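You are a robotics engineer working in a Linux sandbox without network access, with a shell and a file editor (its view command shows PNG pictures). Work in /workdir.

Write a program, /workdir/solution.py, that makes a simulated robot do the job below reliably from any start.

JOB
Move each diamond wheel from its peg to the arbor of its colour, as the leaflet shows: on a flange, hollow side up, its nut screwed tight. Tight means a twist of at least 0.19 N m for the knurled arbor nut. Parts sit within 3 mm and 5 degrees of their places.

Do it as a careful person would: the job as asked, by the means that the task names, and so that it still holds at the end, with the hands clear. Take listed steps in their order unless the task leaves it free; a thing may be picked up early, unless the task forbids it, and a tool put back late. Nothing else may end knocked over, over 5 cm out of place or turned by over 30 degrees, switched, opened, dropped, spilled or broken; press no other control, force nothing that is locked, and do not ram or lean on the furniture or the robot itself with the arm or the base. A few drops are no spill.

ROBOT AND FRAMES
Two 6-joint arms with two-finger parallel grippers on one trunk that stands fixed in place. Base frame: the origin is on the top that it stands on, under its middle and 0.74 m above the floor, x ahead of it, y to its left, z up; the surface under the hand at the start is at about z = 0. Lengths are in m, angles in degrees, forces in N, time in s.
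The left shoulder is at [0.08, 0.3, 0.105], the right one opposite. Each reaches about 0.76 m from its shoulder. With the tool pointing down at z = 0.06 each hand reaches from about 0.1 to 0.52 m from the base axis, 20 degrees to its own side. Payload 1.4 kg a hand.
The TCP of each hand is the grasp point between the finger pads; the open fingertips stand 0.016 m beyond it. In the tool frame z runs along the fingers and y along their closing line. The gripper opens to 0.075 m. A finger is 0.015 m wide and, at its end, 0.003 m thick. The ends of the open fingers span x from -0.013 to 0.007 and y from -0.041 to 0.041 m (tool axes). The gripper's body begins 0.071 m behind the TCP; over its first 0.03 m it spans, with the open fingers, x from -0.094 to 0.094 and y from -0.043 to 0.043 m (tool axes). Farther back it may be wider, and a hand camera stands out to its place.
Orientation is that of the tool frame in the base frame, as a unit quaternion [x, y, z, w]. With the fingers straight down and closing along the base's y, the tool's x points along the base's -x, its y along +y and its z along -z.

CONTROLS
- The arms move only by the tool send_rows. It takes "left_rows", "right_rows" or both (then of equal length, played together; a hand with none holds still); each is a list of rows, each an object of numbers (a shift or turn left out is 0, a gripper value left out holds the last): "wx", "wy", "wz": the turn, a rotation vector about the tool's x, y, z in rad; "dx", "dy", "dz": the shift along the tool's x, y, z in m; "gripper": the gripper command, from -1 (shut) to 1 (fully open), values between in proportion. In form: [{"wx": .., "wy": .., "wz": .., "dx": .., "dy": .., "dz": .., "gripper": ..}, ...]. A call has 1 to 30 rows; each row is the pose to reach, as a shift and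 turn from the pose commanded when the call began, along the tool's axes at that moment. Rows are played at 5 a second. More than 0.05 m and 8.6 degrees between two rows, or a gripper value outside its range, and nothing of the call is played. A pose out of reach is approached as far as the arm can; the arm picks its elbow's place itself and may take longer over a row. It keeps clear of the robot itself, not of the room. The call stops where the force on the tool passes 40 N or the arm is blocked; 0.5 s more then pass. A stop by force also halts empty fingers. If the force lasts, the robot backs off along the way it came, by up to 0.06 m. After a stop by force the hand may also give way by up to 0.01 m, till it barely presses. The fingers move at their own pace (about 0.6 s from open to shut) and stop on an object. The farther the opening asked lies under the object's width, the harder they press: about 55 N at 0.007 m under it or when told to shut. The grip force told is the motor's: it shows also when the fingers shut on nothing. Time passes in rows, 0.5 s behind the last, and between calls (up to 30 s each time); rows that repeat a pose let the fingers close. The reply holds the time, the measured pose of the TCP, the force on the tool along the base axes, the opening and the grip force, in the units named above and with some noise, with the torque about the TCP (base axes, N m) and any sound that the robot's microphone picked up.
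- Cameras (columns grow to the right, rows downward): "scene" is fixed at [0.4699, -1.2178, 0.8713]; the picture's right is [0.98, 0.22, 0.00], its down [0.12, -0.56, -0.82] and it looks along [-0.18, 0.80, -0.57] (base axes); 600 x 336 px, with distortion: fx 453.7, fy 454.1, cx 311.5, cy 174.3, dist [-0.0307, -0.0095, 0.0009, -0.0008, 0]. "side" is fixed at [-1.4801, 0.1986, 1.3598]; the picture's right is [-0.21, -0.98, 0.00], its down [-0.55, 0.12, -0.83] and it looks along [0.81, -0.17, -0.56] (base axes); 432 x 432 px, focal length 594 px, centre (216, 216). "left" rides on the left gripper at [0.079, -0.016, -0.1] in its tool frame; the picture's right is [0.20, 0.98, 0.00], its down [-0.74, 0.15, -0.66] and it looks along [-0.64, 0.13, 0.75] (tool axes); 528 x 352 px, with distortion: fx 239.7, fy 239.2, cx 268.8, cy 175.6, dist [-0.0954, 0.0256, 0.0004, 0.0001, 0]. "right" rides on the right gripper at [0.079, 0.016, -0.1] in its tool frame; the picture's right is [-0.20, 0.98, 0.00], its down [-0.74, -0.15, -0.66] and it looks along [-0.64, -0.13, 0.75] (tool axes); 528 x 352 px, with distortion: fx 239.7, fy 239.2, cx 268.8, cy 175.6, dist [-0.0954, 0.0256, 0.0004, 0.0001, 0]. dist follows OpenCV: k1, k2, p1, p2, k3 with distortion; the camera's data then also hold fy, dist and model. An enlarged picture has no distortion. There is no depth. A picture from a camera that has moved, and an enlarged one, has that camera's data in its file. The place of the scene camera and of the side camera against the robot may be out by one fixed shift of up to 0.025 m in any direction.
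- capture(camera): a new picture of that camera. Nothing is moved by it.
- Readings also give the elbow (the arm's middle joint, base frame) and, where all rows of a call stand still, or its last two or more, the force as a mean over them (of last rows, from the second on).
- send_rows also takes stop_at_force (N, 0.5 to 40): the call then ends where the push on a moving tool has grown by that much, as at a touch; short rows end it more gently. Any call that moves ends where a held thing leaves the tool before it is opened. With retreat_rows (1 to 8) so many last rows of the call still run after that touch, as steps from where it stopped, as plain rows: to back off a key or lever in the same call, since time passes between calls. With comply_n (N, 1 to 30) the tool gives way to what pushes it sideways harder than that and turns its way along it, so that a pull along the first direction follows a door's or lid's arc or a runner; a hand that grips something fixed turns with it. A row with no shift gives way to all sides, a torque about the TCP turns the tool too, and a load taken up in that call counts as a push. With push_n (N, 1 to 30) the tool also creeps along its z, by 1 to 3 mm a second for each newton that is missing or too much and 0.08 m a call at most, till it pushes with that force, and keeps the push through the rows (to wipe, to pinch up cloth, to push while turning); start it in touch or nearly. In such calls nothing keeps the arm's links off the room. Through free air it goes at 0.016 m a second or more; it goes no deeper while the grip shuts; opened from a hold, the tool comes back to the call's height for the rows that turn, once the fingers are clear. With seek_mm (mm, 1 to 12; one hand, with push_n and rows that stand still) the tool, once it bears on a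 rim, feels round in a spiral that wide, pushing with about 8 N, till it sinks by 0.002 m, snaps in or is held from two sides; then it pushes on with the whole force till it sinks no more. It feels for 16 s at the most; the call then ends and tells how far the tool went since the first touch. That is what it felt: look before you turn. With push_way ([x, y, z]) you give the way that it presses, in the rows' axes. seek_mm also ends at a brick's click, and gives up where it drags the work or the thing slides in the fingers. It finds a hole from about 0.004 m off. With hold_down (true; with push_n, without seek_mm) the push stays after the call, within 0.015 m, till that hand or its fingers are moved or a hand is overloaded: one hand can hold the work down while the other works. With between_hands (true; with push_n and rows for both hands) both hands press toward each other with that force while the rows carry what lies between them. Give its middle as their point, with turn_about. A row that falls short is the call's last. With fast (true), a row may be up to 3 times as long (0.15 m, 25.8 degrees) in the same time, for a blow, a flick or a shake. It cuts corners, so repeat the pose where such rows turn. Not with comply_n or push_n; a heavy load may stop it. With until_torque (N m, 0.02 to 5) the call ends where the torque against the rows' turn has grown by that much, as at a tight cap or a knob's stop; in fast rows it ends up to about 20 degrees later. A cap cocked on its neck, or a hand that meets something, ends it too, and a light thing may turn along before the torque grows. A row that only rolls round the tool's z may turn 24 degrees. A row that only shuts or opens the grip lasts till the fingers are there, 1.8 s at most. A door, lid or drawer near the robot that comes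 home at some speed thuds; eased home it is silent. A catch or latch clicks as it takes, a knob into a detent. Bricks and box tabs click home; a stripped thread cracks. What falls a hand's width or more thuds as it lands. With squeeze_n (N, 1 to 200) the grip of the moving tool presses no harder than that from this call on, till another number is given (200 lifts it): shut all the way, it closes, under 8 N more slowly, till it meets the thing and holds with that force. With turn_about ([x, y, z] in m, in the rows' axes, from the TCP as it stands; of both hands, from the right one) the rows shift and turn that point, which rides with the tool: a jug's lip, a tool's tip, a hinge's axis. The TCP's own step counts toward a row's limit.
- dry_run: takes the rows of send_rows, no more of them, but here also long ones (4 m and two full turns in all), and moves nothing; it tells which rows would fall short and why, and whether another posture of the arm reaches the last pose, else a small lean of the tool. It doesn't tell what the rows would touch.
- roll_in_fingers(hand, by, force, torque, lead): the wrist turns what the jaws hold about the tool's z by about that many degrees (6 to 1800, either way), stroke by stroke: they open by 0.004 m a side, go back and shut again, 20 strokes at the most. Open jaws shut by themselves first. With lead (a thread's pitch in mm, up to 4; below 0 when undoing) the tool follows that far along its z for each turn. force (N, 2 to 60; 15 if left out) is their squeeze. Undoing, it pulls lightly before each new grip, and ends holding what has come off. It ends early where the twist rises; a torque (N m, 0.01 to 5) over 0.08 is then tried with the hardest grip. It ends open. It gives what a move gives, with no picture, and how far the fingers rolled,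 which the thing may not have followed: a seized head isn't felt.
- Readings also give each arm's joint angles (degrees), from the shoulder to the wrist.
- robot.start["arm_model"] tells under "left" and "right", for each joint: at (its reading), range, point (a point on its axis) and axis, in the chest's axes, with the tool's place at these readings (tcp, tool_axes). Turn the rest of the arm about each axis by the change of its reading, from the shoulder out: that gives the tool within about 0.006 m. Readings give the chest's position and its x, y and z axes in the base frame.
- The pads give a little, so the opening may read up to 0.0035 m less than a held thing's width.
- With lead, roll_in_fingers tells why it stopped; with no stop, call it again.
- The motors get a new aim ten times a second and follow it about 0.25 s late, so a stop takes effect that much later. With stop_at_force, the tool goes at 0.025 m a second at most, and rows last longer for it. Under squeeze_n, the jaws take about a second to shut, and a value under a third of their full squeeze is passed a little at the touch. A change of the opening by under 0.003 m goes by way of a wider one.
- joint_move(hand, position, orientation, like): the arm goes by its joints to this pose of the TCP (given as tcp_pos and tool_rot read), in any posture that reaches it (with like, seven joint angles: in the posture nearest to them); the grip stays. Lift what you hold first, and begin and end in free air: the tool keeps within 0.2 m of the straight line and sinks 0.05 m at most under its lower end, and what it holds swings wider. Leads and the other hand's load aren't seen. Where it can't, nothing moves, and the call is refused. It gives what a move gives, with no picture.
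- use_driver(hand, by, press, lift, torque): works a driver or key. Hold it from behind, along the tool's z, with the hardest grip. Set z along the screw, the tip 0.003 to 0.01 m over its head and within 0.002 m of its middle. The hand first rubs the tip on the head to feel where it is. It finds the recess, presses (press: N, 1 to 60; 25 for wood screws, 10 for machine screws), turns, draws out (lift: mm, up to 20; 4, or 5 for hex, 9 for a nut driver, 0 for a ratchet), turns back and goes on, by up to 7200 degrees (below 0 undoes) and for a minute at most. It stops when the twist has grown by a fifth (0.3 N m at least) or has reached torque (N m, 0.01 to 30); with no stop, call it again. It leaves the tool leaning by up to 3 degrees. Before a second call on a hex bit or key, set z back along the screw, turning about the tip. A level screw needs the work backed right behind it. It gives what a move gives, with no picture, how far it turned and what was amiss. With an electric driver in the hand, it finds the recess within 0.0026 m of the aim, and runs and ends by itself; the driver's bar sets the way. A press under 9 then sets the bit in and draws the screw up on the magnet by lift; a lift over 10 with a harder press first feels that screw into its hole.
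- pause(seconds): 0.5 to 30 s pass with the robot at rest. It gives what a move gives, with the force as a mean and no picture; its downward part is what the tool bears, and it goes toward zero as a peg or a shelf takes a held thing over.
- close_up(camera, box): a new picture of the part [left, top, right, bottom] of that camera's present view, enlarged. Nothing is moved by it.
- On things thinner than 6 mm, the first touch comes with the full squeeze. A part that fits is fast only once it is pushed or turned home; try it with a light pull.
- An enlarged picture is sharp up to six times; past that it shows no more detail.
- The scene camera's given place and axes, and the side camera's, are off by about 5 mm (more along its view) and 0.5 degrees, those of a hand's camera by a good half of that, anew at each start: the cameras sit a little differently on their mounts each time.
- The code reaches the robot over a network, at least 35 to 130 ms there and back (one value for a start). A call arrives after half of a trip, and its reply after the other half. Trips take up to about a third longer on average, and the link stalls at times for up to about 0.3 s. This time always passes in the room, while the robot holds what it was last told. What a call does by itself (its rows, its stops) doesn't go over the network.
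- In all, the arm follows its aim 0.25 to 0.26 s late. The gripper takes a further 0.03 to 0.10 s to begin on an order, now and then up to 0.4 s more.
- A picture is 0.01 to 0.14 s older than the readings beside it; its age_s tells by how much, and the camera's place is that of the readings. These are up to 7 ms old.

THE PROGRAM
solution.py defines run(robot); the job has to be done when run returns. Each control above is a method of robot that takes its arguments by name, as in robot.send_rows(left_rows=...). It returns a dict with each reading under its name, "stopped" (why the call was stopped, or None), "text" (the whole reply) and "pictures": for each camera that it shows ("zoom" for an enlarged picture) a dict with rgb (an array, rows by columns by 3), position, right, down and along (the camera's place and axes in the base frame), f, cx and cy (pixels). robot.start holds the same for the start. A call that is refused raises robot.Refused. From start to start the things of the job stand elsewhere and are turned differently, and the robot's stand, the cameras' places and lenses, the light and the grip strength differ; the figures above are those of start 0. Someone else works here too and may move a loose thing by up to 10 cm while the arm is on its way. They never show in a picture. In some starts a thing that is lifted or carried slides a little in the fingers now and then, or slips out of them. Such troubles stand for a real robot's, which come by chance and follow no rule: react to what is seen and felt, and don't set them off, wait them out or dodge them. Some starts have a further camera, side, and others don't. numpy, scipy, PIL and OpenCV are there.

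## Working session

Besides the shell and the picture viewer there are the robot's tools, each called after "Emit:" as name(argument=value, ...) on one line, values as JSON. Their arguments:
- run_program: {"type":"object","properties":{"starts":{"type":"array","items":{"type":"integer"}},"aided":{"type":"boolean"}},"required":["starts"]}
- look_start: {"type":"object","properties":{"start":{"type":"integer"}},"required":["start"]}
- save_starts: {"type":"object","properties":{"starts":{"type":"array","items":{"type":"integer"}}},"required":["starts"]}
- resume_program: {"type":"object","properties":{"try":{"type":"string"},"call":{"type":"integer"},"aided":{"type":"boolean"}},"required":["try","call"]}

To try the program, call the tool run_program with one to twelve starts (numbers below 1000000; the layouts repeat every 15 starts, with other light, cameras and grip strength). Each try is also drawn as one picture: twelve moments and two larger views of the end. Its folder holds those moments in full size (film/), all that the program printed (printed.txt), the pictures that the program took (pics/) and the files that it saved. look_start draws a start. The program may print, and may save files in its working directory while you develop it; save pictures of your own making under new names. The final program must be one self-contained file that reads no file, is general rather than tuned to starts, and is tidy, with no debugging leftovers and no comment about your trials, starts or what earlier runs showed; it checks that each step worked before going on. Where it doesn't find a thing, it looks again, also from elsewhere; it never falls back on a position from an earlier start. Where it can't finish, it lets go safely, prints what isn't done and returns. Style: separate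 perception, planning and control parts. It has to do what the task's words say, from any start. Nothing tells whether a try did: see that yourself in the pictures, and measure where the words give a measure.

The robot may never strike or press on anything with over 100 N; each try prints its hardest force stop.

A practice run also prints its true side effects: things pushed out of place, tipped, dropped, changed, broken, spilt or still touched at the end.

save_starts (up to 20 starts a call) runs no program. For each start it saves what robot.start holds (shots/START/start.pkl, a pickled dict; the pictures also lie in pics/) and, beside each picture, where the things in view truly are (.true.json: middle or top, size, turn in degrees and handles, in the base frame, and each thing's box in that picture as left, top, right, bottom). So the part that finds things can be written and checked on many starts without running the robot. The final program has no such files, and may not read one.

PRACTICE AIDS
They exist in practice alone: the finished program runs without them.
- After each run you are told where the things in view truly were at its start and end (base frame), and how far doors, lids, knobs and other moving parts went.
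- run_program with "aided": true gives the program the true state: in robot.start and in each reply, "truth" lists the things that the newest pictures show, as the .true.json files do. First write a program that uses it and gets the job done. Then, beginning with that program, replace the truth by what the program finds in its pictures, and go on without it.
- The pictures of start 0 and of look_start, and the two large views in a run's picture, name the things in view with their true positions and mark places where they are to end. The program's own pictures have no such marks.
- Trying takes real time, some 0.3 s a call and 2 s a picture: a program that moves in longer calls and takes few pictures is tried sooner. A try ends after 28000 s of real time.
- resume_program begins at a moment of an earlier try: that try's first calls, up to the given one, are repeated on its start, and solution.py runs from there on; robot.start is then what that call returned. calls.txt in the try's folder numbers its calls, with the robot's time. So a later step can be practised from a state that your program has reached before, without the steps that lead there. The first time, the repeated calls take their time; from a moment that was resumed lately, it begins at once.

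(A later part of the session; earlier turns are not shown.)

```bash
cd /workdir && cat src/70_arm.py src/45_eyes.py
```

```text
# ------------------------------------------------------------------- control: the arms

def move_joints(robot, hand, joints):
    """Command a posture outright."""
    tool = FEET[hand] @ link_poses(joints)[-1]
    angles = joints / DEG * ((-1, 1, 1, 1, -1, -1) if hand == "left" else 1) + (0, 0, 0, 0, 90, 0)
    return robot.joint_move(hand=hand, position=tool[:3, 3].tolist(), like=np.insert(angles, 2, 0).tolist(),
                            orientation=Rotation.from_matrix(tool[:3, :3]).as_quat().tolist())


class Arm:
    """One arm: its readings, and moves that allow for the friction in its joints."""

    # About how far each motor's command leads its joint while it turns down, and up.
    LEAD = np.array([(-0.6, -1.55, -1.2, -1.15, -1.1, -0.8), (0.55, 1.1, 0.75, 1.5, 1.05, 0.85)]) * DEG

    def __init__(self, robot, name, room):
        self.robot, self.name = robot, name
        mount = inverse(tool_reading(robot.start, name)) @ camera_pose(robot.start["pictures"][name])
        self.model = Calibration(room.stand @ FEET[name], mount)
        self.mover = Mover(room, self.model)
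        self.lead = self.LEAD
        self.load = None             # the held part and its pose in the tool's frame
        self.grip = None             # the grip with which it was taken
        self.sense = np.zeros(6)
        self.read(robot.start)
        self.command, self.in_step = self.reading, False

    def read(self, reply):
        self.reading = solve_joints(inverse(FEET[self.name]) @ tool_reading(reply, self.name))
        self.opening = reply[f"{self.name}_gripper_width"]
        self.twist = np.dot(reply[f"{self.name}_moment"], tool_reading(reply, self.name)[:3, 2])
        return reply

    @property
    def joints(self):
        return self.model.joints(self.reading, self.sense)

    @property
    def tool(self):
        return self.model.tool(self.joints)

    def balls(self):
        return self.mover.balls(self.joints, self.mover.hand_balls(self.opening))

    def holds(self):
        return self.opening > self.grip.width / 2

    def track_load(self):
        if self.load:
            self.load[0].pose = self.tool @ self.load[1]

    def relax(self):
        """After a stop, command the posture that the arm is in, so that rows have a known start."""
        if not self.in_step:
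            self.command = np.clip(self.reading, JOINT_LOW, JOINT_HIGH)
            with contextlib.suppress(self.robot.Refused):
                self.in_step = not self.read(move_joints(self.robot, self.name, self.command))["stopped"]
            if not self.in_step:
                self.command = self.reading

    def rows(self, commands, **grip):
        moves = gap(np.eye(4), inverse(link_poses(self.command)[-1]) @ link_poses(commands)[-1])
        return {f"{self.name}_rows": [dict(zip(("wx", "wy", "wz", "dx", "dy", "dz"), move), **grip) for move in moves.tolist()]}

    def play(self, commands, opening=None, **options):
        """Send the motors through commanded postures. Gives why the arm stopped early, or None."""
        self.relax()
        commands = np.vstack([self.command, np.clip(commands, JOINT_LOW - (0, 0, 2 * DEG, 0, 0, 0), JOINT_HIGH)])
        tools = link_poses(commands)[-1]
        steps = gap(tools[:-1], tools[1:])
        pieces = 1 + np.maximum(length(steps[:, :3]) / (8 * DEG), length(steps[:, 3:]) / 0.045).astype(int)
        commands = np.vstack([np.linspace(a, b, n + 1)[1:] for a, b, n in zip(commands, commands[1:], pieces)])
        grip = {} if opening is None else {"gripper": float(np.clip(2 * opening / FULL_OPENING - 1, -1, 1))}
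        for batch in np.array_split(commands, -(-len(commands) // 30)):
            reply = self.read(self.robot.send_rows(**self.rows(batch, **grip), **options))
            self.command = batch[-1]
            if reply["stopped"] or "out of reach" in reply["text"]:
                self.in_step = False
                return reply["stopped"] or "out of reach"
        return None

    def rehearse(self, corners):
        """Ask the robot whether a way keeps clear of its body. Where it does not is shunned."""
        self.relax()
        path = spaced([self.command, *corners], 2 * DEG)
        path = path[travel(path, self.command) > 0.02]
        if not len(path):
            return True
        path = path[np.linspace(0, len(path) - 1, min(len(path), 30)).astype(int)]
        short = re.search(r"row (\d+): the arm would meet", self.robot.dry_run(**self.rows(path))["text"])
        if short:
            self.mover.shunned.append(path[int(short[1]) - 1])
        return not short

    def paced(self, corners, stride):
        """Postures for rows along a chain of corners, gently started and ended."""
        path = spaced([self.joints, *corners], 0.5 * DEG)
        tools = self.model.tool(path)
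        steps = gap(tools[:-1], tools[1:])
        covered = np.r_[0, np.cumsum(np.maximum(length(steps[:, 3:]), 0.25 * length(steps[:, :3])) + 1e-9)]
        ramp = np.arange(1, 4 + int(covered[-1] / stride))
        pace = np.cumsum(np.minimum(np.minimum(ramp / 2, ramp[::-1] / 4), 1))
        return np.stack([np.interp(covered[-1] * pace / pace[-1], covered, joint) for joint in path.T], -1)

    def follow(self, corners, stride, opening=None, free=True):
        """Go through postures, each joint led by what its friction takes, and come to rest.

        Where the move is free of contact, what it misses by corrects the leads.
        """
        resting = self.lead.mean(0)
        joints, sense, commands = self.joints, np.zeros(6), []
        for wanted in self.paced(corners, stride):
            turning = abs(wanted - joints) > 0.08 * DEG
            sense, joints = np.where(turning, np.sign(wanted - joints), sense), np.where(turning, wanted, joints)
            commands.append(joints + np.choose(sense.astype(int) + 1, (self.lead[0], resting, self.lead[1])))
        before = self.reading
        stopped = self.play(commands + commands[-1:] * 3 + [joints + resting], opening)
        self.sense = np.where((sense != 0) & (abs(self.reading - before) > 0.15 * DEG), sense, self.sense)
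        if stopped:
            raise Setback(f"the {self.name} arm was stopped: {stopped}")
        if free:
            miss = np.clip(joints - self.joints, -0.8 * DEG, 0.8 * DEG)
            miss *= np.where(abs(self.reading - before) < DEG, 1, 0.6)
            self.lead = self.LEAD + np.clip(self.lead - self.LEAD + [sense < 0, sense > 0] * miss, -1.2 * DEG, 1.2 * DEG)

    def travel_to(self, joints, opening=None, onward=()):
        """Go to a posture by a free way, if the robot will also go onward from there as given."""
        hand = self.mover.hand_balls(max(self.opening, opening or 0), self.load)
        for _ in range(5):
            route = self.mover.route(self.joints, joints, hand)
            if route is not None and self.rehearse([*route[1:], *onward]):
                return self.follow(route[1:], 0.02 if self.load else 0.035, opening)
            if route is None or travel(np.array([joints, *onward]), self.mover.shunned[-1]).min() < 0.03:
                break
        self.mover.shunned.append(joints)
        raise Setback(f"the {self.name} arm finds no free way")

    def slide_to(self, tool, free=True):
        """Take the tool along a straight line."""
        line = nudge(self.tool, np.linspace(0, 1, 9)[1:, None] * gap(self.tool, tool))
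        joints = self.model.joints_for(line)
        if joint_room(joints[-1]) < -3 * DEG:
            raise Setback(f"the {self.name} arm cannot reach")
        self.follow(joints, 0.009, free=free)

    def rise(self, height):
        """Lift the tool straight up or, at the end of the arm's reach, by the shoulder."""
        above = shift(z=height) @ self.tool
        if joint_room(self.model.joints_for(above)) > -DEG:
            self.slide_to(above, free=False)
        else:
            self.follow([self.raised(height)], 0.009, free=False)

    def raised(self, height):
        """The posture with the tool higher by that much, through the shoulder alone."""
        return self.joints + np.eye(6)[1] * height / min(self.swings(0 * UP)[1, 2], -0.1)

    def swings(self, point):
        """How a point of the tool's frame moves with each joint."""
        return (self.model.tool(self.joints + 1e-4 * np.eye(6)) @ np.r_[point, 1] - self.tool @ np.r_[point, 1])[:, :3] / 1e-4

    def trim(self, point, target, across, along):
        """Bring a point of the tool's frame to a target: across by the wrist, up or down by the shoulder."""
        used, stalls = [1, 3, 4], 0
        for _ in range(8):
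            swings, before = self.swings(point)[used], self.reading
            turns = np.linalg.solve(swings.T, target - carry(self.tool, point))
            turns *= abs(turns) * length(swings) > (along, across, across)
            turns[1:] *= turns[0] * swings[0, 2] < 3 * MM            # when too low, up first
            if not turns.any() or stalls > 2:
                break
            self.follow([self.joints + np.clip(turns, -3 * DEG, 3 * DEG) @ np.eye(6)[used]], 0.005)
            stalls = (stalls + 1) * (abs(self.reading - before).max() < 0.2 * DEG)

    def set_jaws(self, opening, **options):
        self.play([self.command] * (5 if options else 2), opening, **options)

# ---------------------------------------------------------------- perception: looking

Match = namedtuple("Match", "likeness pose")
MET, SURE, PLAIN = 0.48, 0.63, 0.77  # likeness: enough for an expected thing, for a new one, and beyond doubt
LOOSE = spread((0.3 * DEG, 0.3 * DEG, 0), (8 * MM, 8 * MM, 0.3 * MM))
SEATED = spread((0.3 * DEG, 0.3 * DEG, 0), (0.8 * MM, 0.8 * MM, 0.3 * MM))
THREADED = spread((DEG, DEG, 0), (0.5 * MM, 0.5 * MM, 3 * MM))
ASKEW = spread(8 * DEG, 5 * MM)


def is_seen(fit, body, least=0.42):
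    return fit.count[body] >= 20 and fit.support[body] >= least


def zoom_box(view, points):
    """A part of a view, of the same proportions, that holds points of the camera's frame."""
    pixels = np.clip(view.project(points), 0, view.size)
    low, high = pixels.min(0), pixels.max(0)
    size = view.size * np.clip(((high - low) / view.size).max(), 1 / 5, 0.7)
    corner = np.clip((low + high - size) / 2, 0, view.size - size)
    return np.r_[corner, corner + size].astype(int).tolist()


def ball_round(centre, radius):
    return centre + radius * np.vstack([np.roll(circle(8), k, 1) for k in range(3)])


def well_shown(camera, points):
    """Which points a hand's camera sees steeply enough, and clear of its gripper."""
    seen = local(camera, points)
    x, y, z = seen.T
    return (abs(x) < 0.9 * z) & (y > -0.6 * z) & (y < -0.1 * z) & (length(seen) < 2.2 * camera[2, 3])


class Eyes:
    """Takes pictures, and keeps the room and the arms' calibrations true to them."""

    def __init__(self, robot, room, arms):
        self.robot, self.room, self.arms = robot, room, arms

    def enlarge(self, name, shot, points):
        """The shot with an enlargement round some points of the room."""
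        whole = shot.views[0]
        box = zoom_box(whole, local(shot.camera, points))
        view = View(self.robot.close_up(camera=name, box=box)["pictures"]["zoom"], whole.balance)
        for blocker in whole.blockers:
            view.block(blocker)
        return shot._replace(views=[whole, view])

    def capture(self, name, camera, cov):
        view = View(self.robot.capture(camera=name)["pictures"][name])
        for arm in self.arms:
            centres, radii = arm.balls()
            for centre, radius in list(zip(centres, radii))[:6 if arm.name == name else None]:
                view.block(local(camera, ball_round(centre, radius)))
        return Shot([view], camera, cov)

    def look(self, arm, focus=None):
        """A shot from a hand, with its camera set right by the fixtures and seated parts in it."""
        shot = self.capture(arm.name, *arm.model.expect(arm.reading, arm.sense))
        for hull in gripper_hulls(arm.opening):
            shot.views[0].block(local(arm.model.lens(), hull))
        if focus is not None:
            shot = self.enlarge(arm.name, shot, focus)
        arm.model.latest = np.eye(4)
        arm.track_load()
        bodies, marks = self.room.bodies(), self.room.marks()
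        doubt = np.sqrt(np.trace(shot.cov[3:, 3:]) + 0.2 ** 2 * np.trace(shot.cov[:3, :3]))
        unsure = doubt > 5 * MM
        camera = align_by_paint(shot.views[0], shot.camera, shot.cov, bodies) if unsure and not arm.load else shot.camera
        for reach in (np.clip(3 * doubt, 3 * MM, 7 * MM), 10 * MM):
            fit = fit_scene(shot.views, camera, 4 * shot.cov, bodies, reach, marks)
            seen = [body for body in marks if is_seen(fit, body)]
            if sum(body.colour is not None for body in seen) > unsure:
                fit = fit_scene(shot.views, fit.camera, 4 * shot.cov, bodies, 1.5 * MM, seen)
                arm.model.learn(arm.reading, arm.sense, fit.evidence)
                arm.track_load()
                return Shot(shot.views, fit.camera, fit.camera_cov)
        return shot

    def study_fingers(self, arm):
        """Learn from the fingertips' outlines how the camera sits on the gripper."""
        whole = View(self.robot.capture(camera=arm.name)["pictures"][arm.name])
        shot = Shot([whole], *arm.model.expect(None, None))
        shot = self.enlarge(arm.name, shot, ball_round(0 * UP, arm.opening / 2 + 0.02))
        fingers = Body("fingers", finger_shape(arm.opening), shift())
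        fit = fit_scene(shot.views, shot.camera, shot.cov + spread(0, MM), [fingers], 6 * MM)
        if is_seen(fit, fingers, 0.65):
            arm.model.learn(None, None, fit.evidence)
        return is_seen(fit, fingers, 0.65)

    def best_fit(self, shot, part, guesses, cov, reach=4 * MM):
        """The likeness (0 to 1) and pose of the best fit of one part, from guesses at its pose."""
        trial = Body(part.kind, part.shape, None, part.colour, cov)
        trial.held = part.held
        others = [body for body in self.room.bodies() if body is not part]
        best = Match(0, part.pose)
        for trial.pose in guesses:
            fit = fit_scene(shot.views, shot.camera, spread(0, 0), others + [trial], reach, [trial])
            support = fit.support[trial] * min(fit.count[trial] / 40, 1)
            likeness = np.sqrt(support * outline_share(shot, part, fit.poses[trial], others))
            if likeness > best.likeness + 0.03:
                best = Match(likeness, fit.poses[trial])
            if likeness > PLAIN:
                break
        return best

    def measure(self, arm, part):
        """Look closely at a part where it is believed to lie. Tells whether it is there."""
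        shot = self.look(arm, ball_round(part.middle, part.shape.radius + 0.022))
        sway = np.sqrt(np.diag(shot.cov[3:, 3:] + 0.15 ** 2 * shot.cov[:3, :3]))
        guesses = [part.pose] + slide_match(shot, part, [part.pose], 20 * MM)
        match = self.best_fit(shot, part, guesses, part.cov + spread(0, sway))
        if match.likeness < (MET if part.seat else PLAIN):
            fresh = self.identify(shot, part, part.middle)
            match = fresh if fresh.likeness > max(SURE, match.likeness + 0.08) else match
        if match.likeness >= MET:
            self.room.place(part, match.pose)
        else:
            self.room.lose(part)
        self.review(shot, part)
        return match.likeness >= MET

    def review(self, shot, measured=None):
        """Miss the loose parts that a hand's camera should show plainly, and does not."""
        shot, eye = shot._replace(views=shot.views[:1]), shot.camera[:3, 3]
        for part in [part for part in self.room.parts if not (part.seat or part.held or part is measured)]:
            rim = part.middle + circle(8) * 0.025
            if well_shown(shot.camera, rim).all() and self.room.in_sight(rim, eye, [part]).all():
                guesses = [part.pose] + slide_match(shot, part, [part.pose], 10 * MM)
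                if self.best_fit(shot, part, guesses, part.cov).likeness < 0.8 * MET:
                    self.room.lose(part)

    def measure_load(self, arm, focus=()):
        """See how the held part sits in the fingers. Tells whether it was seen."""
        part, hold = arm.load
        arm.track_load()
        shot = self.look(arm, np.vstack([ball_round(part.middle, part.shape.radius + 0.012), *focus]))
        tool = shot.camera @ inverse(arm.model.lens())
        axes = np.kron(np.eye(2), tool[:3, :3])
        cov = axes @ spread(np.array((1.5, 3, 1.5)) * DEG, np.array((5, 1.5, 5)) * MM) @ axes.T
        slips = [shift()] + [hinge(1, turn * DEG, (x * MM, 0, z * MM)) for turn in (0, 15, -15)
                             for x, z in ((0, 6), (7, 2), (-7, 2), (0, -4), (0, 12))]
        match = self.best_fit(shot, part, [tool @ slip @ hold for slip in slips], cov, 5 * MM)
        if match.likeness >= MET:
            part.pose, arm.load = match.pose, (part, inverse(tool) @ match.pose)
        return match.likeness >= MET

    def identify(self, shot, part, spot):
        """The match of a part that shows at a spot: upright on the bench or, once it has been handled, anyhow."""
        eye, half = shot.camera[:3, 3], part.shape.height / 2
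        foot = eye + (spot - eye) * (eye[2] - half) / (eye[2] - spot[2]) - UP * half
        level = self.best_fit(shot, part, slide_match(shot, part, [shift(*foot)], 30 * MM), spread(0, (5 * MM, 5 * MM, 0)))
        if level.likeness > PLAIN or part.pose is None:
            return level
        frames = [shift(*spot) @ turn @ shift(z=-half) for turn in [shift()] + resting_turns(part)]
        frames = slide_match(shot, part, self.room.settle(part, frames, eye), 20 * MM)[:5]
        along = np.r_[0, 0, 0, unit(spot - eye)] * 4.9 * MM
        for _ in range(2):
            askew = self.best_fit(shot, part, self.room.settle(part, frames, eye), ASKEW - np.outer(along, along))
            frames = [askew.pose]
        edge_on = part.kind == "flange" and unit(local(askew.pose, eye))[2] < 0.45
        return askew if askew.likeness > level.likeness + 0.08 and not edge_on else level

    def overlook(self, name):
        """Look for the missing parts in enlarged quarters of a fixed camera's view of the bench."""
        room = self.room
        shot = self.capture(name, *room.cameras[name])
        for xs, ys in itertools.product(((-0.5, 0), (-0.05, 0.45)), ((-0.3, 0.05), (0, 0.38))):
            if room.missing:
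                shot = self.enlarge(name, shot, list(itertools.product(xs, ys, (0, 0.05))))
                fit = fit_scene(shot.views, shot.camera, 4 * shot.cov, room.bodies(), 4 * MM, room.marks())
                self.search(name, shot._replace(camera=fit.camera))

    def search(self, name, shot):
        """Look for the missing parts in a shot: on the arbors and pegs, then wherever one may show."""
        room, spots, eye = self.room, {}, shot.camera[:3, 3]
        if name != "side" and any(part.pose is not None for part in room.missing):
            leaflet = find_leaflet([shot], room.leaflet.pose, (0.03, 0.04, 12 * DEG))
            room.leaflet.pose = room.leaflet.pose if leaflet is None else leaflet
        for part in list(room.missing):
            match = self.best_fit(shot, part, room.seats_near(part), SEATED)
            if str(part) not in spots:
                likely = np.reshape(likely_spots(shot, part), (-1, 3))
                tops = likely + UP * part.shape.height / 2
                free = (room.distance(tops, room.fixtures) > 2 * MM) & room.in_sight(tops, eye, room.fixtures)
                spots[str(part)] = list(likely[free][:4])
            while match.likeness < SURE and spots[str(part)]:
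                spot = spots[str(part)].pop(0)
                if all(length((spot - other.middle)[:2]) > 0.03 for other in room.parts):
                    match = self.examine(name, shot, part, spot)
            if match.likeness >= SURE:
                room.place(part, match.pose)

    def examine(self, name, shot, part, spot):
        """The match at a spot, less where the part could not be or has been missed before."""
        shot = self.enlarge(name, shot, ball_round(spot, part.shape.radius + 0.025))
        likeness, frame = self.identify(shot, part, spot)
        if likeness < MET:
            return Match(0, frame)
        middle = carry(frame, UP * part.shape.height / 2)
        likeness *= self.room.distance(carry(frame, part.shape.skin), [self.room.leaflet]).min() > -6 * MM
        if part.kind == "nut":
            likeness *= 1.3 - 0.55 * brightness(shot, middle + 0.75 * (carry(frame, part.shape.skin) - middle))
        misses = sum(kind == part.kind and length(middle - place) < 0.015 for kind, place in self.room.missed)
        return Match(likeness - 0.04 * np.clip(misses - 1, 0, 3), frame)
```

```bash
cd /workdir && cat src/30_pictures.py src/35_search.py src/40_calibration.py
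```

```text
# --------------------------------------------------------------- perception: pictures

class View:
    """One picture as four channels (red, green and blue excess, brightness) with its lens."""

    def __init__(self, picture, balance=None):
        rgb = cv2.GaussianBlur(np.asarray(picture["rgb"], np.float32), (0, 0), 0.7)
        if balance is None:
            some = rgb[::4, ::4].reshape(-1, 3) + 1
            balance = np.median(some / some.mean(1, keepdims=True), 0)
        rgb = rgb / balance
        grey = rgb.mean(2, keepdims=True)
        self.balance, self.rgb = balance, rgb
        self.channels = np.dstack([1.5 * (rgb - grey), grey]).astype(np.float32)
        self.size = np.array(rgb.shape[1::-1])
        self.focal = np.array([picture["f"], picture.get("fy", picture["f"])])
        self.centre = np.array([picture["cx"], picture["cy"]]) - 0.5
        self.distortion = picture.get("dist")
        self.blocked, self.blockers = np.zeros(rgb.shape[:2], np.uint8), []

    def project(self, points):
        """Pixels of points in the camera's frame."""
        flat = np.clip(points[..., :2] / np.maximum(points[..., 2:], 1e-6), -3, 3)
        if self.distortion is not None:
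            k1, k2, p1, p2, k3 = self.distortion
            x, y = flat[..., 0], flat[..., 1]
            r2 = np.minimum(x * x + y * y, 2.2)
            gain = 1 + r2 * (k1 + r2 * (k2 + r2 * k3))
            flat = np.stack([x * gain + 2 * p1 * x * y + p2 * (r2 + 2 * x * x),
                             y * gain + 2 * p2 * x * y + p1 * (r2 + 2 * y * y)], -1)
        return flat * self.focal + self.centre

    def block(self, points):
        """Mark the outline of a convex piece, in the camera's frame, as of no use."""
        if points[:, 2].min() > 0.005:
            self.blockers.append(points)
            cv2.fillConvexPoly(self.blocked, cv2.convexHull(self.project(points).round().astype(np.int32)), 1)

    def shows(self, points, border=4):
        pixels = self.project(points)
        inside = ((pixels >= border) & (pixels <= self.size - 1 - border)).all(-1) & (points[..., 2] > 0.02)
        index = np.clip(pixels.round().astype(int), 0, self.size - 1)
        return inside & (self.blocked[index[..., 1], index[..., 0]] == 0)

    def painted(self):
        """For each pixel and colour, how surely it is paint of that colour (0 to 1)."""
        others = np.maximum(np.roll(self.rgb, 1, 2), np.roll(self.rgb, 2, 2))
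        purity = (self.rgb - others) / (self.rgb + 20)
        return np.clip((purity - (0.14, 0.05, 0.09)) / 0.08, 0, 1).astype(np.float32)


def sample(image, pixels):
    """Bilinear values of an image at an array of pixels; zero outside."""
    flat = pixels.reshape(-1, 2).astype(np.float32)
    grid = np.resize(flat, (len(flat) // 1024 + 1, 1024, 2))
    values = cv2.remap(image, grid, None, cv2.INTER_LINEAR)
    return values.reshape((-1,) + image.shape[2:])[:len(flat)].reshape(pixels.shape[:-1] + image.shape[2:])


Marks = namedtuple("Marks", "owner point normal offset strength pixel")
Fit = namedtuple("Fit", "camera camera_cov poses covs support count evidence")
Evidence = namedtuple("Evidence", "camera information pull")


def visible_edges(eye, bodies, poses, wanted):
    """Edge rows of the wanted bodies that nothing known hides, and each row's body."""
    rows, owners = [np.zeros((0, 11))], []
    for i in wanted:
        edges = turned_rows(poses[i], bodies[i].shape.edges(local(poses[i], eye)))
        edges[edges[:, 9] == OWN, 9] = bodies[i].colour
        rows.append(edges)
        owners += [i] * len(edges)
    rows, owners = np.vstack(rows), np.array(owners, int)
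    rays, seen = unit(rows[:, :3] - eye), np.ones(len(rows), bool)
    for i, (body, frame) in enumerate(zip(bodies, poses)):
        middle = carry(frame, UP * body.shape.height / 2) - eye
        near = middle @ middle - (rays @ middle) ** 2 < body.shape.radius ** 2 + (0.6 * body.shape.height) ** 2
        if near.any():
            grow = np.where(owners[near] == i, -0.6 * MM, 2 * MM) if body.held else -0.6 * MM
            seen[near] &= ~body.shape.hides(local(frame, rows[near, :3]), local(frame, eye), grow)
    return rows[seen], owners[seen]


def edge_normals(eye, rows):
    """The direction across each edge as the eye sees it, pointing out of its body."""
    normals = unit(np.cross(rows[:, :3] - eye, rows[:, 3:6]))
    return normals * np.where((normals * rows[:, 6:9]).sum(1) < 0, -1, 1)[:, None]


def find_marks(views, camera, rows, owners, reach, least_pixels=2.0):
    """For each edge sample, the nearest strong edge across it, in the sharpest view of it."""
    points, normals = rows[:, :3], edge_normals(camera[:3, 3], rows)
    seen, across = local(camera, points), normals @ camera[:3, :3]
    offset, strength, pixel = np.zeros((3, len(rows)))
    steps = np.linspace(-1, 1, 25)
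    for view in views[::-1]:
        pick = np.flatnonzero((pixel == 0) & view.shows(seen, 6))
        if not len(pick):
            continue
        middle = view.project(seen[pick])
        way = (view.project(seen[pick] + across[pick] * MM) - middle) / MM
        pixel[pick] = 1 / length(way)
        window = np.maximum(reach, least_pixels * pixel[pick])[:, None]
        half = np.maximum(window / 12, 0.9 * pixel[pick, None])
        each, channel, sense = np.arange(len(pick)), rows[pick, 9].astype(int), rows[pick, 10:]
        places = [middle[:, None] + (window * steps + s * half)[..., None] * way[:, None] for s in (-1, 1)]
        inner, outer = (sample(view.channels, np.clip(p, 2, view.size - 3))[each, :, channel] for p in places)
        rise = np.where(sense == EITHER, abs(inner - outer), (inner - outer) * sense)
        peaks = (rise[:, 1:-1] >= rise[:, :-2]) & (rise[:, 1:-1] > rise[:, 2:])
        best = np.argmax(peaks * rise[:, 1:-1] * np.exp(-1.2 * steps[1:-1] ** 2), 1)
        before, top, after = (rise[each, best + k] for k in range(3))
        finer = np.clip(0.5 * (before - after) / np.minimum(before - 2 * top + after, -1e-6), -1, 1)
        offset[pick] = window[:, 0] * (steps[best + 1] + finer / 12)
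        strength[pick] = peaks[each, best] * np.maximum(top, 0) ** 2 / (top ** 2 + 4.0 ** 2)
    used = pixel > 0
    return Marks(*(a[used] for a in (owners, points, normals, offset, strength, pixel)))


def fit_scene(views, camera, camera_cov, bodies, reach, only=None):
    """Move the camera and the loose bodies until their edges lie on those of the pictures.

    Both keep to their priors. Held bodies ride with the camera. The evidence is what the
    edges alone say about the camera; support is each body's share of edges that were met.
    """
    wanted = [i for i, body in enumerate(bodies) if only is None or body in only]
    free = [i for i in wanted if bodies[i].cov is not None]
    size = 6 + 6 * len(free)
    prior, moved = np.zeros((size, size)), np.zeros(size)
    for k, cov in enumerate([camera_cov] + [bodies[i].cov for i in free]):
        prior[6 * k:6 * k + 6, 6 * k:6 * k + 6] = inverse(cov)
    first_camera, poses = camera, [body.pose for body in bodies]
    rounds = 3 + int(np.log(max(reach / MM, 1)) / np.log(1.45))
    for window in np.maximum(reach / 1.45 ** np.arange(rounds), MM):
        marks = find_marks(views, camera, *visible_edges(camera[:3, 3], bodies, poses, wanted), window)
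        slope = np.zeros((len(marks.owner), size))
        standing = ~np.array([body.held for body in bodies])[marks.owner]
        slope[standing, :6] = -np.c_[np.cross(marks.point - camera[:3, 3], marks.normal), marks.normal][standing]
        for k, i in enumerate(free, 1):
            own = marks.owner == i
            lever = marks.point[own] - poses[i][:3, 3]
            slope[own, 6 * k:6 * k + 6] = np.c_[np.cross(lever, marks.normal[own]), marks.normal[own]]
        noise = np.hypot(0.8 * marks.pixel, 0.3 * MM + 0.2 * window)
        scale = np.maximum(window / 3.5, 0.5 * marks.pixel)
        step = np.zeros(size)
        for slack in (3, 1.5, 1, 1):
            weight = marks.strength / noise ** 2 / (1 + ((marks.offset - slope @ step) / (slack * scale)) ** 2)
            information = slope.T * weight @ slope
            step = np.linalg.solve(information + prior, slope.T @ (weight * marks.offset) - prior @ moved)
        moved += step
        camera = nudge(first_camera, moved[:6])
        poses = [body.pose for body in bodies]
        for k, i in enumerate(free, 1):
            poses[i] = nudge(poses[i], moved[6 * k:6 * k + 6])
        poses = [camera @ inverse(first_camera) @ p if body.held else p for body, p in zip(bodies, poses)]
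    cov = inverse(information + prior)
    covs = {bodies[i]: cov[6 * k:6 * k + 6, 6 * k:6 * k + 6] for k, i in enumerate(free, 1)}
    evidence = Evidence(camera, inverse(cov[:6, :6]) - prior[:6, :6], prior[:6, :6] @ moved[:6])
    marks = find_marks(views, camera, *visible_edges(camera[:3, 3], bodies, poses, wanted), 3 * MM, 3.5)
    met = marks.strength * (abs(marks.offset) < np.maximum(0.8 * MM, 0.9 * marks.pixel))
    count = np.bincount(marks.owner, minlength=len(bodies))
    support = np.bincount(marks.owner, met, len(bodies)) / np.maximum(count, 1)
    return Fit(camera, cov[:6, :6], dict(zip(bodies, poses)), covs,
               dict(zip(bodies, support)), dict(zip(bodies, count)), evidence)


# ----------------------------------------------------------------- perception: search

Shot = namedtuple("Shot", "views camera cov")


def camera_pose(picture):
    axes = np.array([picture["right"], picture["down"], picture["along"]], float).T
    return pose(Rotation.from_matrix(axes).as_rotvec(), picture["position"])


def level_grid(low, high, z, step):
    x, y = np.meshgrid(np.arange(low[0], high[0], step), np.arange(low[1], high[1], step))
    return np.dstack([x, y, np.full(x.shape, z)])


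def peaks_of(score, least, apart, most):
    """Rows and columns of the highest local maxima."""
    score = score.astype(np.float32)
    cells = np.argwhere((score > least) & (score >= cv2.dilate(score, np.ones((apart, apart), np.uint8))))
    return [tuple(cell) for cell in cells[np.argsort(-score[tuple(cells.T)])][:most]]


def find_plate(views, cameras):
    """The plate's rough pose in the robot's frame, from the pattern of six patches of paint."""
    step, low = 5 * MM, np.array([-0.5, -0.95])
    sites = np.array([(i * PITCH, y, 0) for y in (0, PEG_ROW) for i in (-1, 0, 1)])
    turned = sites @ np.swapaxes(hinge(2, np.arange(0, 360, 1.5) * DEG)[:, :3, :3], 1, 2)
    maps, guesses = [], []
    for view, camera in zip(views, cameras):
        levels = []
        for z in (15 * MM, 38 * MM):
            grid = level_grid(low, (1.0, 0.95), z, step)
            seen = local(camera, grid)
            paint = sample(view.painted(), view.project(seen)) * view.shows(seen)[..., None]
            levels.append(cv2.GaussianBlur(paint.astype(np.float32), (0, 0), 4.5))
        maps.append(levels)
        for cell in peaks_of(levels[0].max(2), 0.12, 15, 12):
            guesses.extend(grid[cell] + turned - turned[:, k:k + 1] for k in range(6))
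    if not guesses:
        return None
    guesses = np.vstack(guesses)[..., :2]
    origin, back = guesses[:, 1], unit(guesses[:, 4] - guesses[:, 1])
    score = np.zeros(len(guesses))
    for row in range(2):
        paint = sum(np.sqrt(sample(levels[row], (guesses[:, 3 * row:3 * row + 3] - low) / step)) for levels in maps)
        score += np.max([paint[:, range(3), order].sum(1) for order in itertools.permutations(range(3))], 0)
    score *= ((origin * back).sum(1) > -PEG_ROW / 2) & (length(origin) < 0.8)
    best = np.argmax(score)
    return hinge(2, np.arctan2(-back[best, 0], back[best, 1]), (*origin[best], 0)) if score[best] > 1.2 else None


def paint_samples(body):
    """Points where a body's paint shows (+1) and where it does not (-1)."""
    if body.kind == "arbor":
        rings = [(22, 15, 1), (31, 15, 1), (42, 12, -1), (5, 67, -0.5)]
    else:
        rings = [(20, 8, 1), (30, 18, 1), (38, 5, 1), (38, 21, 1), (34, 28, -1), (44, 28, -0.5)]
    points = np.vstack([(circle(16) * radius + UP * z) * MM for radius, z, _ in rings])
    return carry(body.pose, points), np.repeat([sign for *_, sign in rings], 16)


def align_by_paint(view, camera, cov, bodies):
    """The likely camera pose under which the painted things cover their paint best."""
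    painted = [body for body in bodies if body.colour is not None and not body.held]
    points, signs = (np.concatenate(a) for a in zip(*map(paint_samples, painted)))
    colours = np.concatenate([np.full(len(paint_samples(body)[1]), body.colour) for body in painted])
    for body in bodies:
        seen = ~body.shape.hides(local(body.pose, points), local(body.pose, camera[:3, 3]))
        points, signs, colours = points[seen], signs[seen], colours[seen]
    paint, root = view.painted(), np.linalg.cholesky(cov)
    random, mean, scatter = np.random.default_rng(0), np.zeros(6), np.eye(6) * 1.5
    for blur in np.geomspace(5, 0.7, 12):
        tries = random.multivariate_normal(mean, scatter, 400)
        cameras = nudge(camera, tries @ root.T)
        pixels = view.project((points - cameras[:, None, :3, 3]) @ cameras[:, :3, :3])
        values = sample(cv2.GaussianBlur(paint, (0, 0), blur), pixels)[:, np.arange(len(points)), colours]
        best = tries[np.argsort(0.3 * (tries ** 2).sum(1) - values @ signs)[:40]]
        mean, scatter = best.mean(0), 1.4 * np.cov(best.T)
    return nudge(camera, root @ mean)


def colour_order(shots, y, z):
    """The colours along a row of three painted rings."""
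    votes = np.zeros((3, 3))
    for shot, i in itertools.product(shots, range(3)):
        seen = local(shot.camera, circle(24) * 0.025 + ((i - 1) * PITCH, y, z))
        view = shot.views[0]
        votes[i] += view.shows(seen) @ sample(view.painted(), view.project(seen))
    return max(itertools.permutations(range(3)), key=lambda order: votes[range(3), order].sum())


def find_leaflet(shots, near, span):
    """The leaflet's pose, within a span (x, y, turn) of another, from the bright margin round its page."""
    steps = np.array((4 * MM, 4 * MM, DEG))
    places = np.array(list(itertools.product(*(range(-n, n + 1) for n in (span / steps).astype(int)))))
    frames = near @ hinge(2, places[:, 2] * DEG, places * steps * (1, 1, 0))
    rows, score = LEAFLET.edges(None)[::2], -0.2 * np.sqrt(length(places))
    for shot in shots:
        view, relative = shot.views[0], inverse(shot.camera) @ frames
        grey = np.log(view.channels[..., GREY] + 5)
        sides = [(rows[:, :3] + s * rows[:, 6:9]) @ np.swapaxes(relative[:, :3, :3], 1, 2) + relative[:, None, :3, 3]
                 for s in (-4 * MM, 4 * MM)]
        inner, outer = (sample(grey, view.project(side)) for side in sides)
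        score += (np.clip(inner - outer, -0.1, 0.25) * view.shows(sides[1], 8) * (inner > np.median(grey))).sum(1)
    return frames[np.argmax(score)] if score.max() > 2 else None


def ring_response(grey, radius):
    """How well the edges round each cell line up with a circle of that radius in cells."""
    slope = cv2.Sobel(grey, cv2.CV_32F, 1, 0) + 1j * cv2.Sobel(grey, cv2.CV_32F, 0, 1)
    field = slope ** 2 / (abs(slope) ** 2 + 14.0 ** 2)
    y, x = np.mgrid[-int(radius) - 3:int(radius) + 4, -int(radius) - 3:int(radius) + 4]
    ring = np.exp(-(np.hypot(x, y) - radius) ** 2)
    kernel = ring * np.exp(2j * np.arctan2(y, x)) / ring.sum()
    return sum(cv2.filter2D(part(field).astype(np.float32), -1, part(kernel)) for part in (np.real, np.imag))


def likely_spots(shot, part):
    """Points on the bench where the middle of such a part may be showing, likeliest first."""
    step, view, eye = 2 * MM, shot.views[-1], shot.camera[:3, 3]
    height = part.shape.height if part.kind == "flange" else part.shape.height / 2
    grid = level_grid(BENCH_LOW, BENCH_HIGH, height, step)
    seen = local(shot.camera, grid)
    behind = (eye + (grid - eye) * eye[2] / (eye[2] - height))[..., :2]
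    shown = view.shows(seen, 2) & (length(seen) < 2.8 * eye[2]) & ((behind > BENCH_LOW) & (behind < BENCH_HIGH)).all(-1)
    grey = sample(view.channels[..., GREY].copy(), np.clip(view.project(seen), 0, view.size - 1))

    def mean(values, cells):
        total, count = (cv2.blur(np.float32(a), (cells, cells)) for a in (values * shown, shown))
        return total / (count + 0.02)

    if part.kind == "flange":
        score = 0.55 * ring_response(grey, 24.7 * MM / step) + 0.45 * ring_response(grey, 11 * MM / step)
    elif part.kind == "nut":
        dark = np.clip(1 - mean(grey, 15) / (mean(grey, 61) + 1), 0, 1)
        score = dark - mean(sample(view.painted(), view.project(seen)).max(2), 15) / 2
    else:
        score = mean(sample(view.painted(), view.project(seen))[..., part.colour], 33)
    whole = cv2.blur(np.float32(shown), (31, 31)) > 0.93
    return [grid[cell] + UP * (part.shape.height / 2 - height) for cell in peaks_of(score * whole, 0.2, 17, 30)]


def resting_turns(part):
    """The turns, other than upright, in which a fallen part may come to rest."""
    tilts = {"flange": (12, 28), "wheel": (8, 19, 32, 48, 68, 90, 165, 180), "nut": (20, 68, 87, 106, 180)}
    return [hinge(2, heading) @ hinge(0, tilt * DEG) for tilt in tilts[part.kind]
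            for heading in np.linspace(0, 2 * np.pi, 1 + int(19 * np.sin(tilt * DEG) ** 0.6), endpoint=False)]


def edge_rises(shot, rows, slides, half):
    """How clearly each edge shows (-1 to 1, zero out of view) when shifted by each of some slides."""
    view, across = shot.views[-1], half * edge_normals(shot.camera[:3, 3], rows)
    sides = [local(shot.camera, rows[:, :3] + slides + side * across) for side in (-1, 1)]
    inner, outer = (sample(view.channels, view.project(side))[:, range(len(rows)), rows[:, 9].astype(int)]
                    for side in sides)
    rise = np.where(rows[:, 10] == EITHER, abs(inner - outer), (inner - outer) * rows[:, 10])
    return np.tanh(rise / 15) * view.shows(sides[0]) * view.shows(sides[1])


def side_weights(shot, rows):
    """Weights for edge rows, adding up to one, under which each side of a thing counts alike."""
    across = edge_normals(shot.camera[:3, 3], rows) @ shot.camera[:3, :2]
    sides = np.round(np.arctan2(*across.T) / (45 * DEG)).astype(int) % 8
    weights = 1 / (np.bincount(sides)[sides] + 4)
    return weights / weights.sum()


def outline_rows(part, frame, eye):
    """The edge rows that part a thing from what is behind it. A nut is the darker of the two."""
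    rows, _ = visible_edges(eye, [part], [frame], [0])
    behind = rows[:, :3] + 1.5 * MM * edge_normals(eye, rows) + 0.1 * unit(rows[:, :3] - eye)
    rows = rows[~part.shape.hides(local(frame, behind), local(frame, eye))]
    if part.kind == "nut":
        rows[:, 10] = LESS
    return rows


def outline_share(shot, part, frame, others):
    """How much of a part's outline shows, each side counting alike; a third may be hidden."""
    eye = shot.camera[:3, 3]
    rows = outline_rows(part, frame, eye)
    normals = edge_normals(eye, rows)
    rises = edge_rises(shot, rows, np.linspace(-MM, MM, 3)[:, None, None] * normals, 1.3 * MM).max(0)
    weights = side_weights(shot, rows)
    shown = shot.views[-1].shows(local(shot.camera, rows[:, :3]))
    for body in others:
        shown &= ~body.shape.hides(local(body.pose, rows[:, :3]), local(body.pose, eye))
    return max(weights @ (rises * shown), 0) / max(weights @ shown, 2 / 3)


def brightness(shot, points):
    """How bright the brighter of some points show, against the picture as a whole."""
    view = shot.views[-1]
    grey = sample(view.channels, view.project(local(shot.camera, points)))[:, GREY]
    return np.percentile(grey, 80) / (np.median(view.channels[..., GREY]) + 1)


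def slide_match(shot, part, frames, span):
    """Slide each pose over the level to where the part's edges show most; best first."""
    slides = level_grid((-span, -span), (span + MM, span + MM), 0, 2.5 * MM).reshape(-1, 1, 3)
    eye, found = shot.camera[:3, 3], []
    for frame in frames:
        rows = outline_rows(part, frame, eye) if part.kind == "nut" else visible_edges(eye, [part], [frame], [0])[0]
        score = edge_rises(shot, rows, slides, 1.8 * MM) @ side_weights(shot, rows)
        found.append((score.max(), shift(*slides[score.argmax(), 0]) @ frame))
    return [frame for _, frame in sorted(found, key=lambda match: -match[0])]

# ------------------------------------------------- perception: where the arms truly are

class Calibration:
    """Where an arm's links truly are for what its motors read, learnt from its camera.

    The unknowns, six of each: the foot's pose, the joints' zeros, their play, their sag,
    and the camera's pose on the gripper.
    """

    USUAL = np.r_[np.zeros(12), np.array((0.17, 0.04, 0.02, 0.06, 0.12, 0.08)) * DEG,
                  np.array((0, 0.27, 0.3, 0.7, 0.4, 0)) * DEG, np.zeros(6)]
    DOUBT = np.r_[np.array((0.6, 0.6, 1.5)) * DEG, np.array((18, 18, 9)) * MM,
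                  np.array((0.2, 0.7, 0.7, 2.5, 2.5, 2.5)) * DEG, np.full(6, 0.08 * DEG),
                  np.full(6, 0.3 * DEG), np.full(3, 0.2 * DEG), np.full(3, 2 * MM)]
    UNMODELLED = spread(0.12 * DEG, 0.4 * MM)

    def __init__(self, foot, mount):
        self.foot, self.mount = foot, mount
        self.values, self.cov = self.USUAL.copy(), np.diag(self.DOUBT ** 2)
        self.sightings = []          # (motor readings, sense, evidence); no readings: a look at the fingers
        self.latest = np.eye(4)      # what the newest picture showed beyond the model

    @staticmethod
    def sag(joints):
        slopes = np.cumsum(joints[..., 1:4], -1)
        side = np.sin(joints[..., 4:5]) * np.cos(slopes[..., 2:])
        return np.concatenate([0 * side, np.sin(slopes - (0, 0.24, 0)), side, 0 * side], -1)

    def joints(self, reading, sense, values=None):
        """The joints behind their play; sense is the way that each motor last turned."""
        return reading - (self.values if values is None else values)[..., 12:18] * sense

    def links(self, joints, values=None):
        foot = self.latest @ self.foot if values is None else self.foot
        values = self.values if values is None else values
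        bent = joints + values[..., 6:12] + values[..., 18:24] * self.sag(joints)
        return [foot @ pose(values[..., :3], values[..., 3:6]) @ link for link in link_poses(bent)]

    def tool(self, joints):
        return self.links(joints)[-1]

    def lens(self, values=None):
        """The camera's pose in the tool's frame."""
        return nudge(self.mount, (self.values if values is None else values)[..., 24:])

    def joints_for(self, tool):
        bent = solve_joints(inverse(self.latest @ self.foot @ pose(self.values[:3], self.values[3:6])) @ tool)
        joints = bent - self.values[6:12]
        return joints - self.values[18:24] * self.sag(joints - self.values[18:24] * self.sag(joints))

    def cameras(self, reading, sense):
        """The camera's pose under the present unknowns, and its slopes along each of them."""
        values = self.values + np.vstack([np.zeros(30), 1e-5 * np.eye(30)])
        poses = self.lens(values)
        if reading is not None:
            poses = self.links(self.joints(reading, sense, values), values)[-1] @ poses
        return poses[0], gap(poses[0], poses[1:]).T / 1e-5

    def expect(self, reading, sense):
        """The camera's pose and its covariance."""
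        camera, slope = self.cameras(reading, sense)
        return camera, slope @ self.cov @ slope.T + self.UNMODELLED

    def learn(self, reading, sense, evidence):
        blur = inverse(np.eye(6) + evidence.information @ self.UNMODELLED)
        self.sightings.append((reading, sense, Evidence(evidence.camera, blur @ evidence.information, blur @ evidence.pull)))
        for _ in range(3 if len(self.sightings) < 16 else 1):
            information, pull = np.diag(self.DOUBT ** -2.0), (self.USUAL - self.values) / self.DOUBT ** 2
            for *motors, (seen, weight, push) in self.sightings:
                camera, slope = self.cameras(*motors)
                miss = gap(camera, seen)
                surprise = miss @ inverse(np.eye(6) + weight @ slope @ self.cov @ slope.T) @ weight @ miss
                trust = 1 / (1 + max(surprise, 0) / 25)
                information += trust * slope.T @ weight @ slope
                pull += trust * slope.T @ (weight @ miss + push)
            self.cov = inverse(information)
            self.values = self.values + self.cov @ pull
        if reading is not None:
            self.latest = evidence.camera @ inverse(self.cameras(reading, sense)[0])
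```

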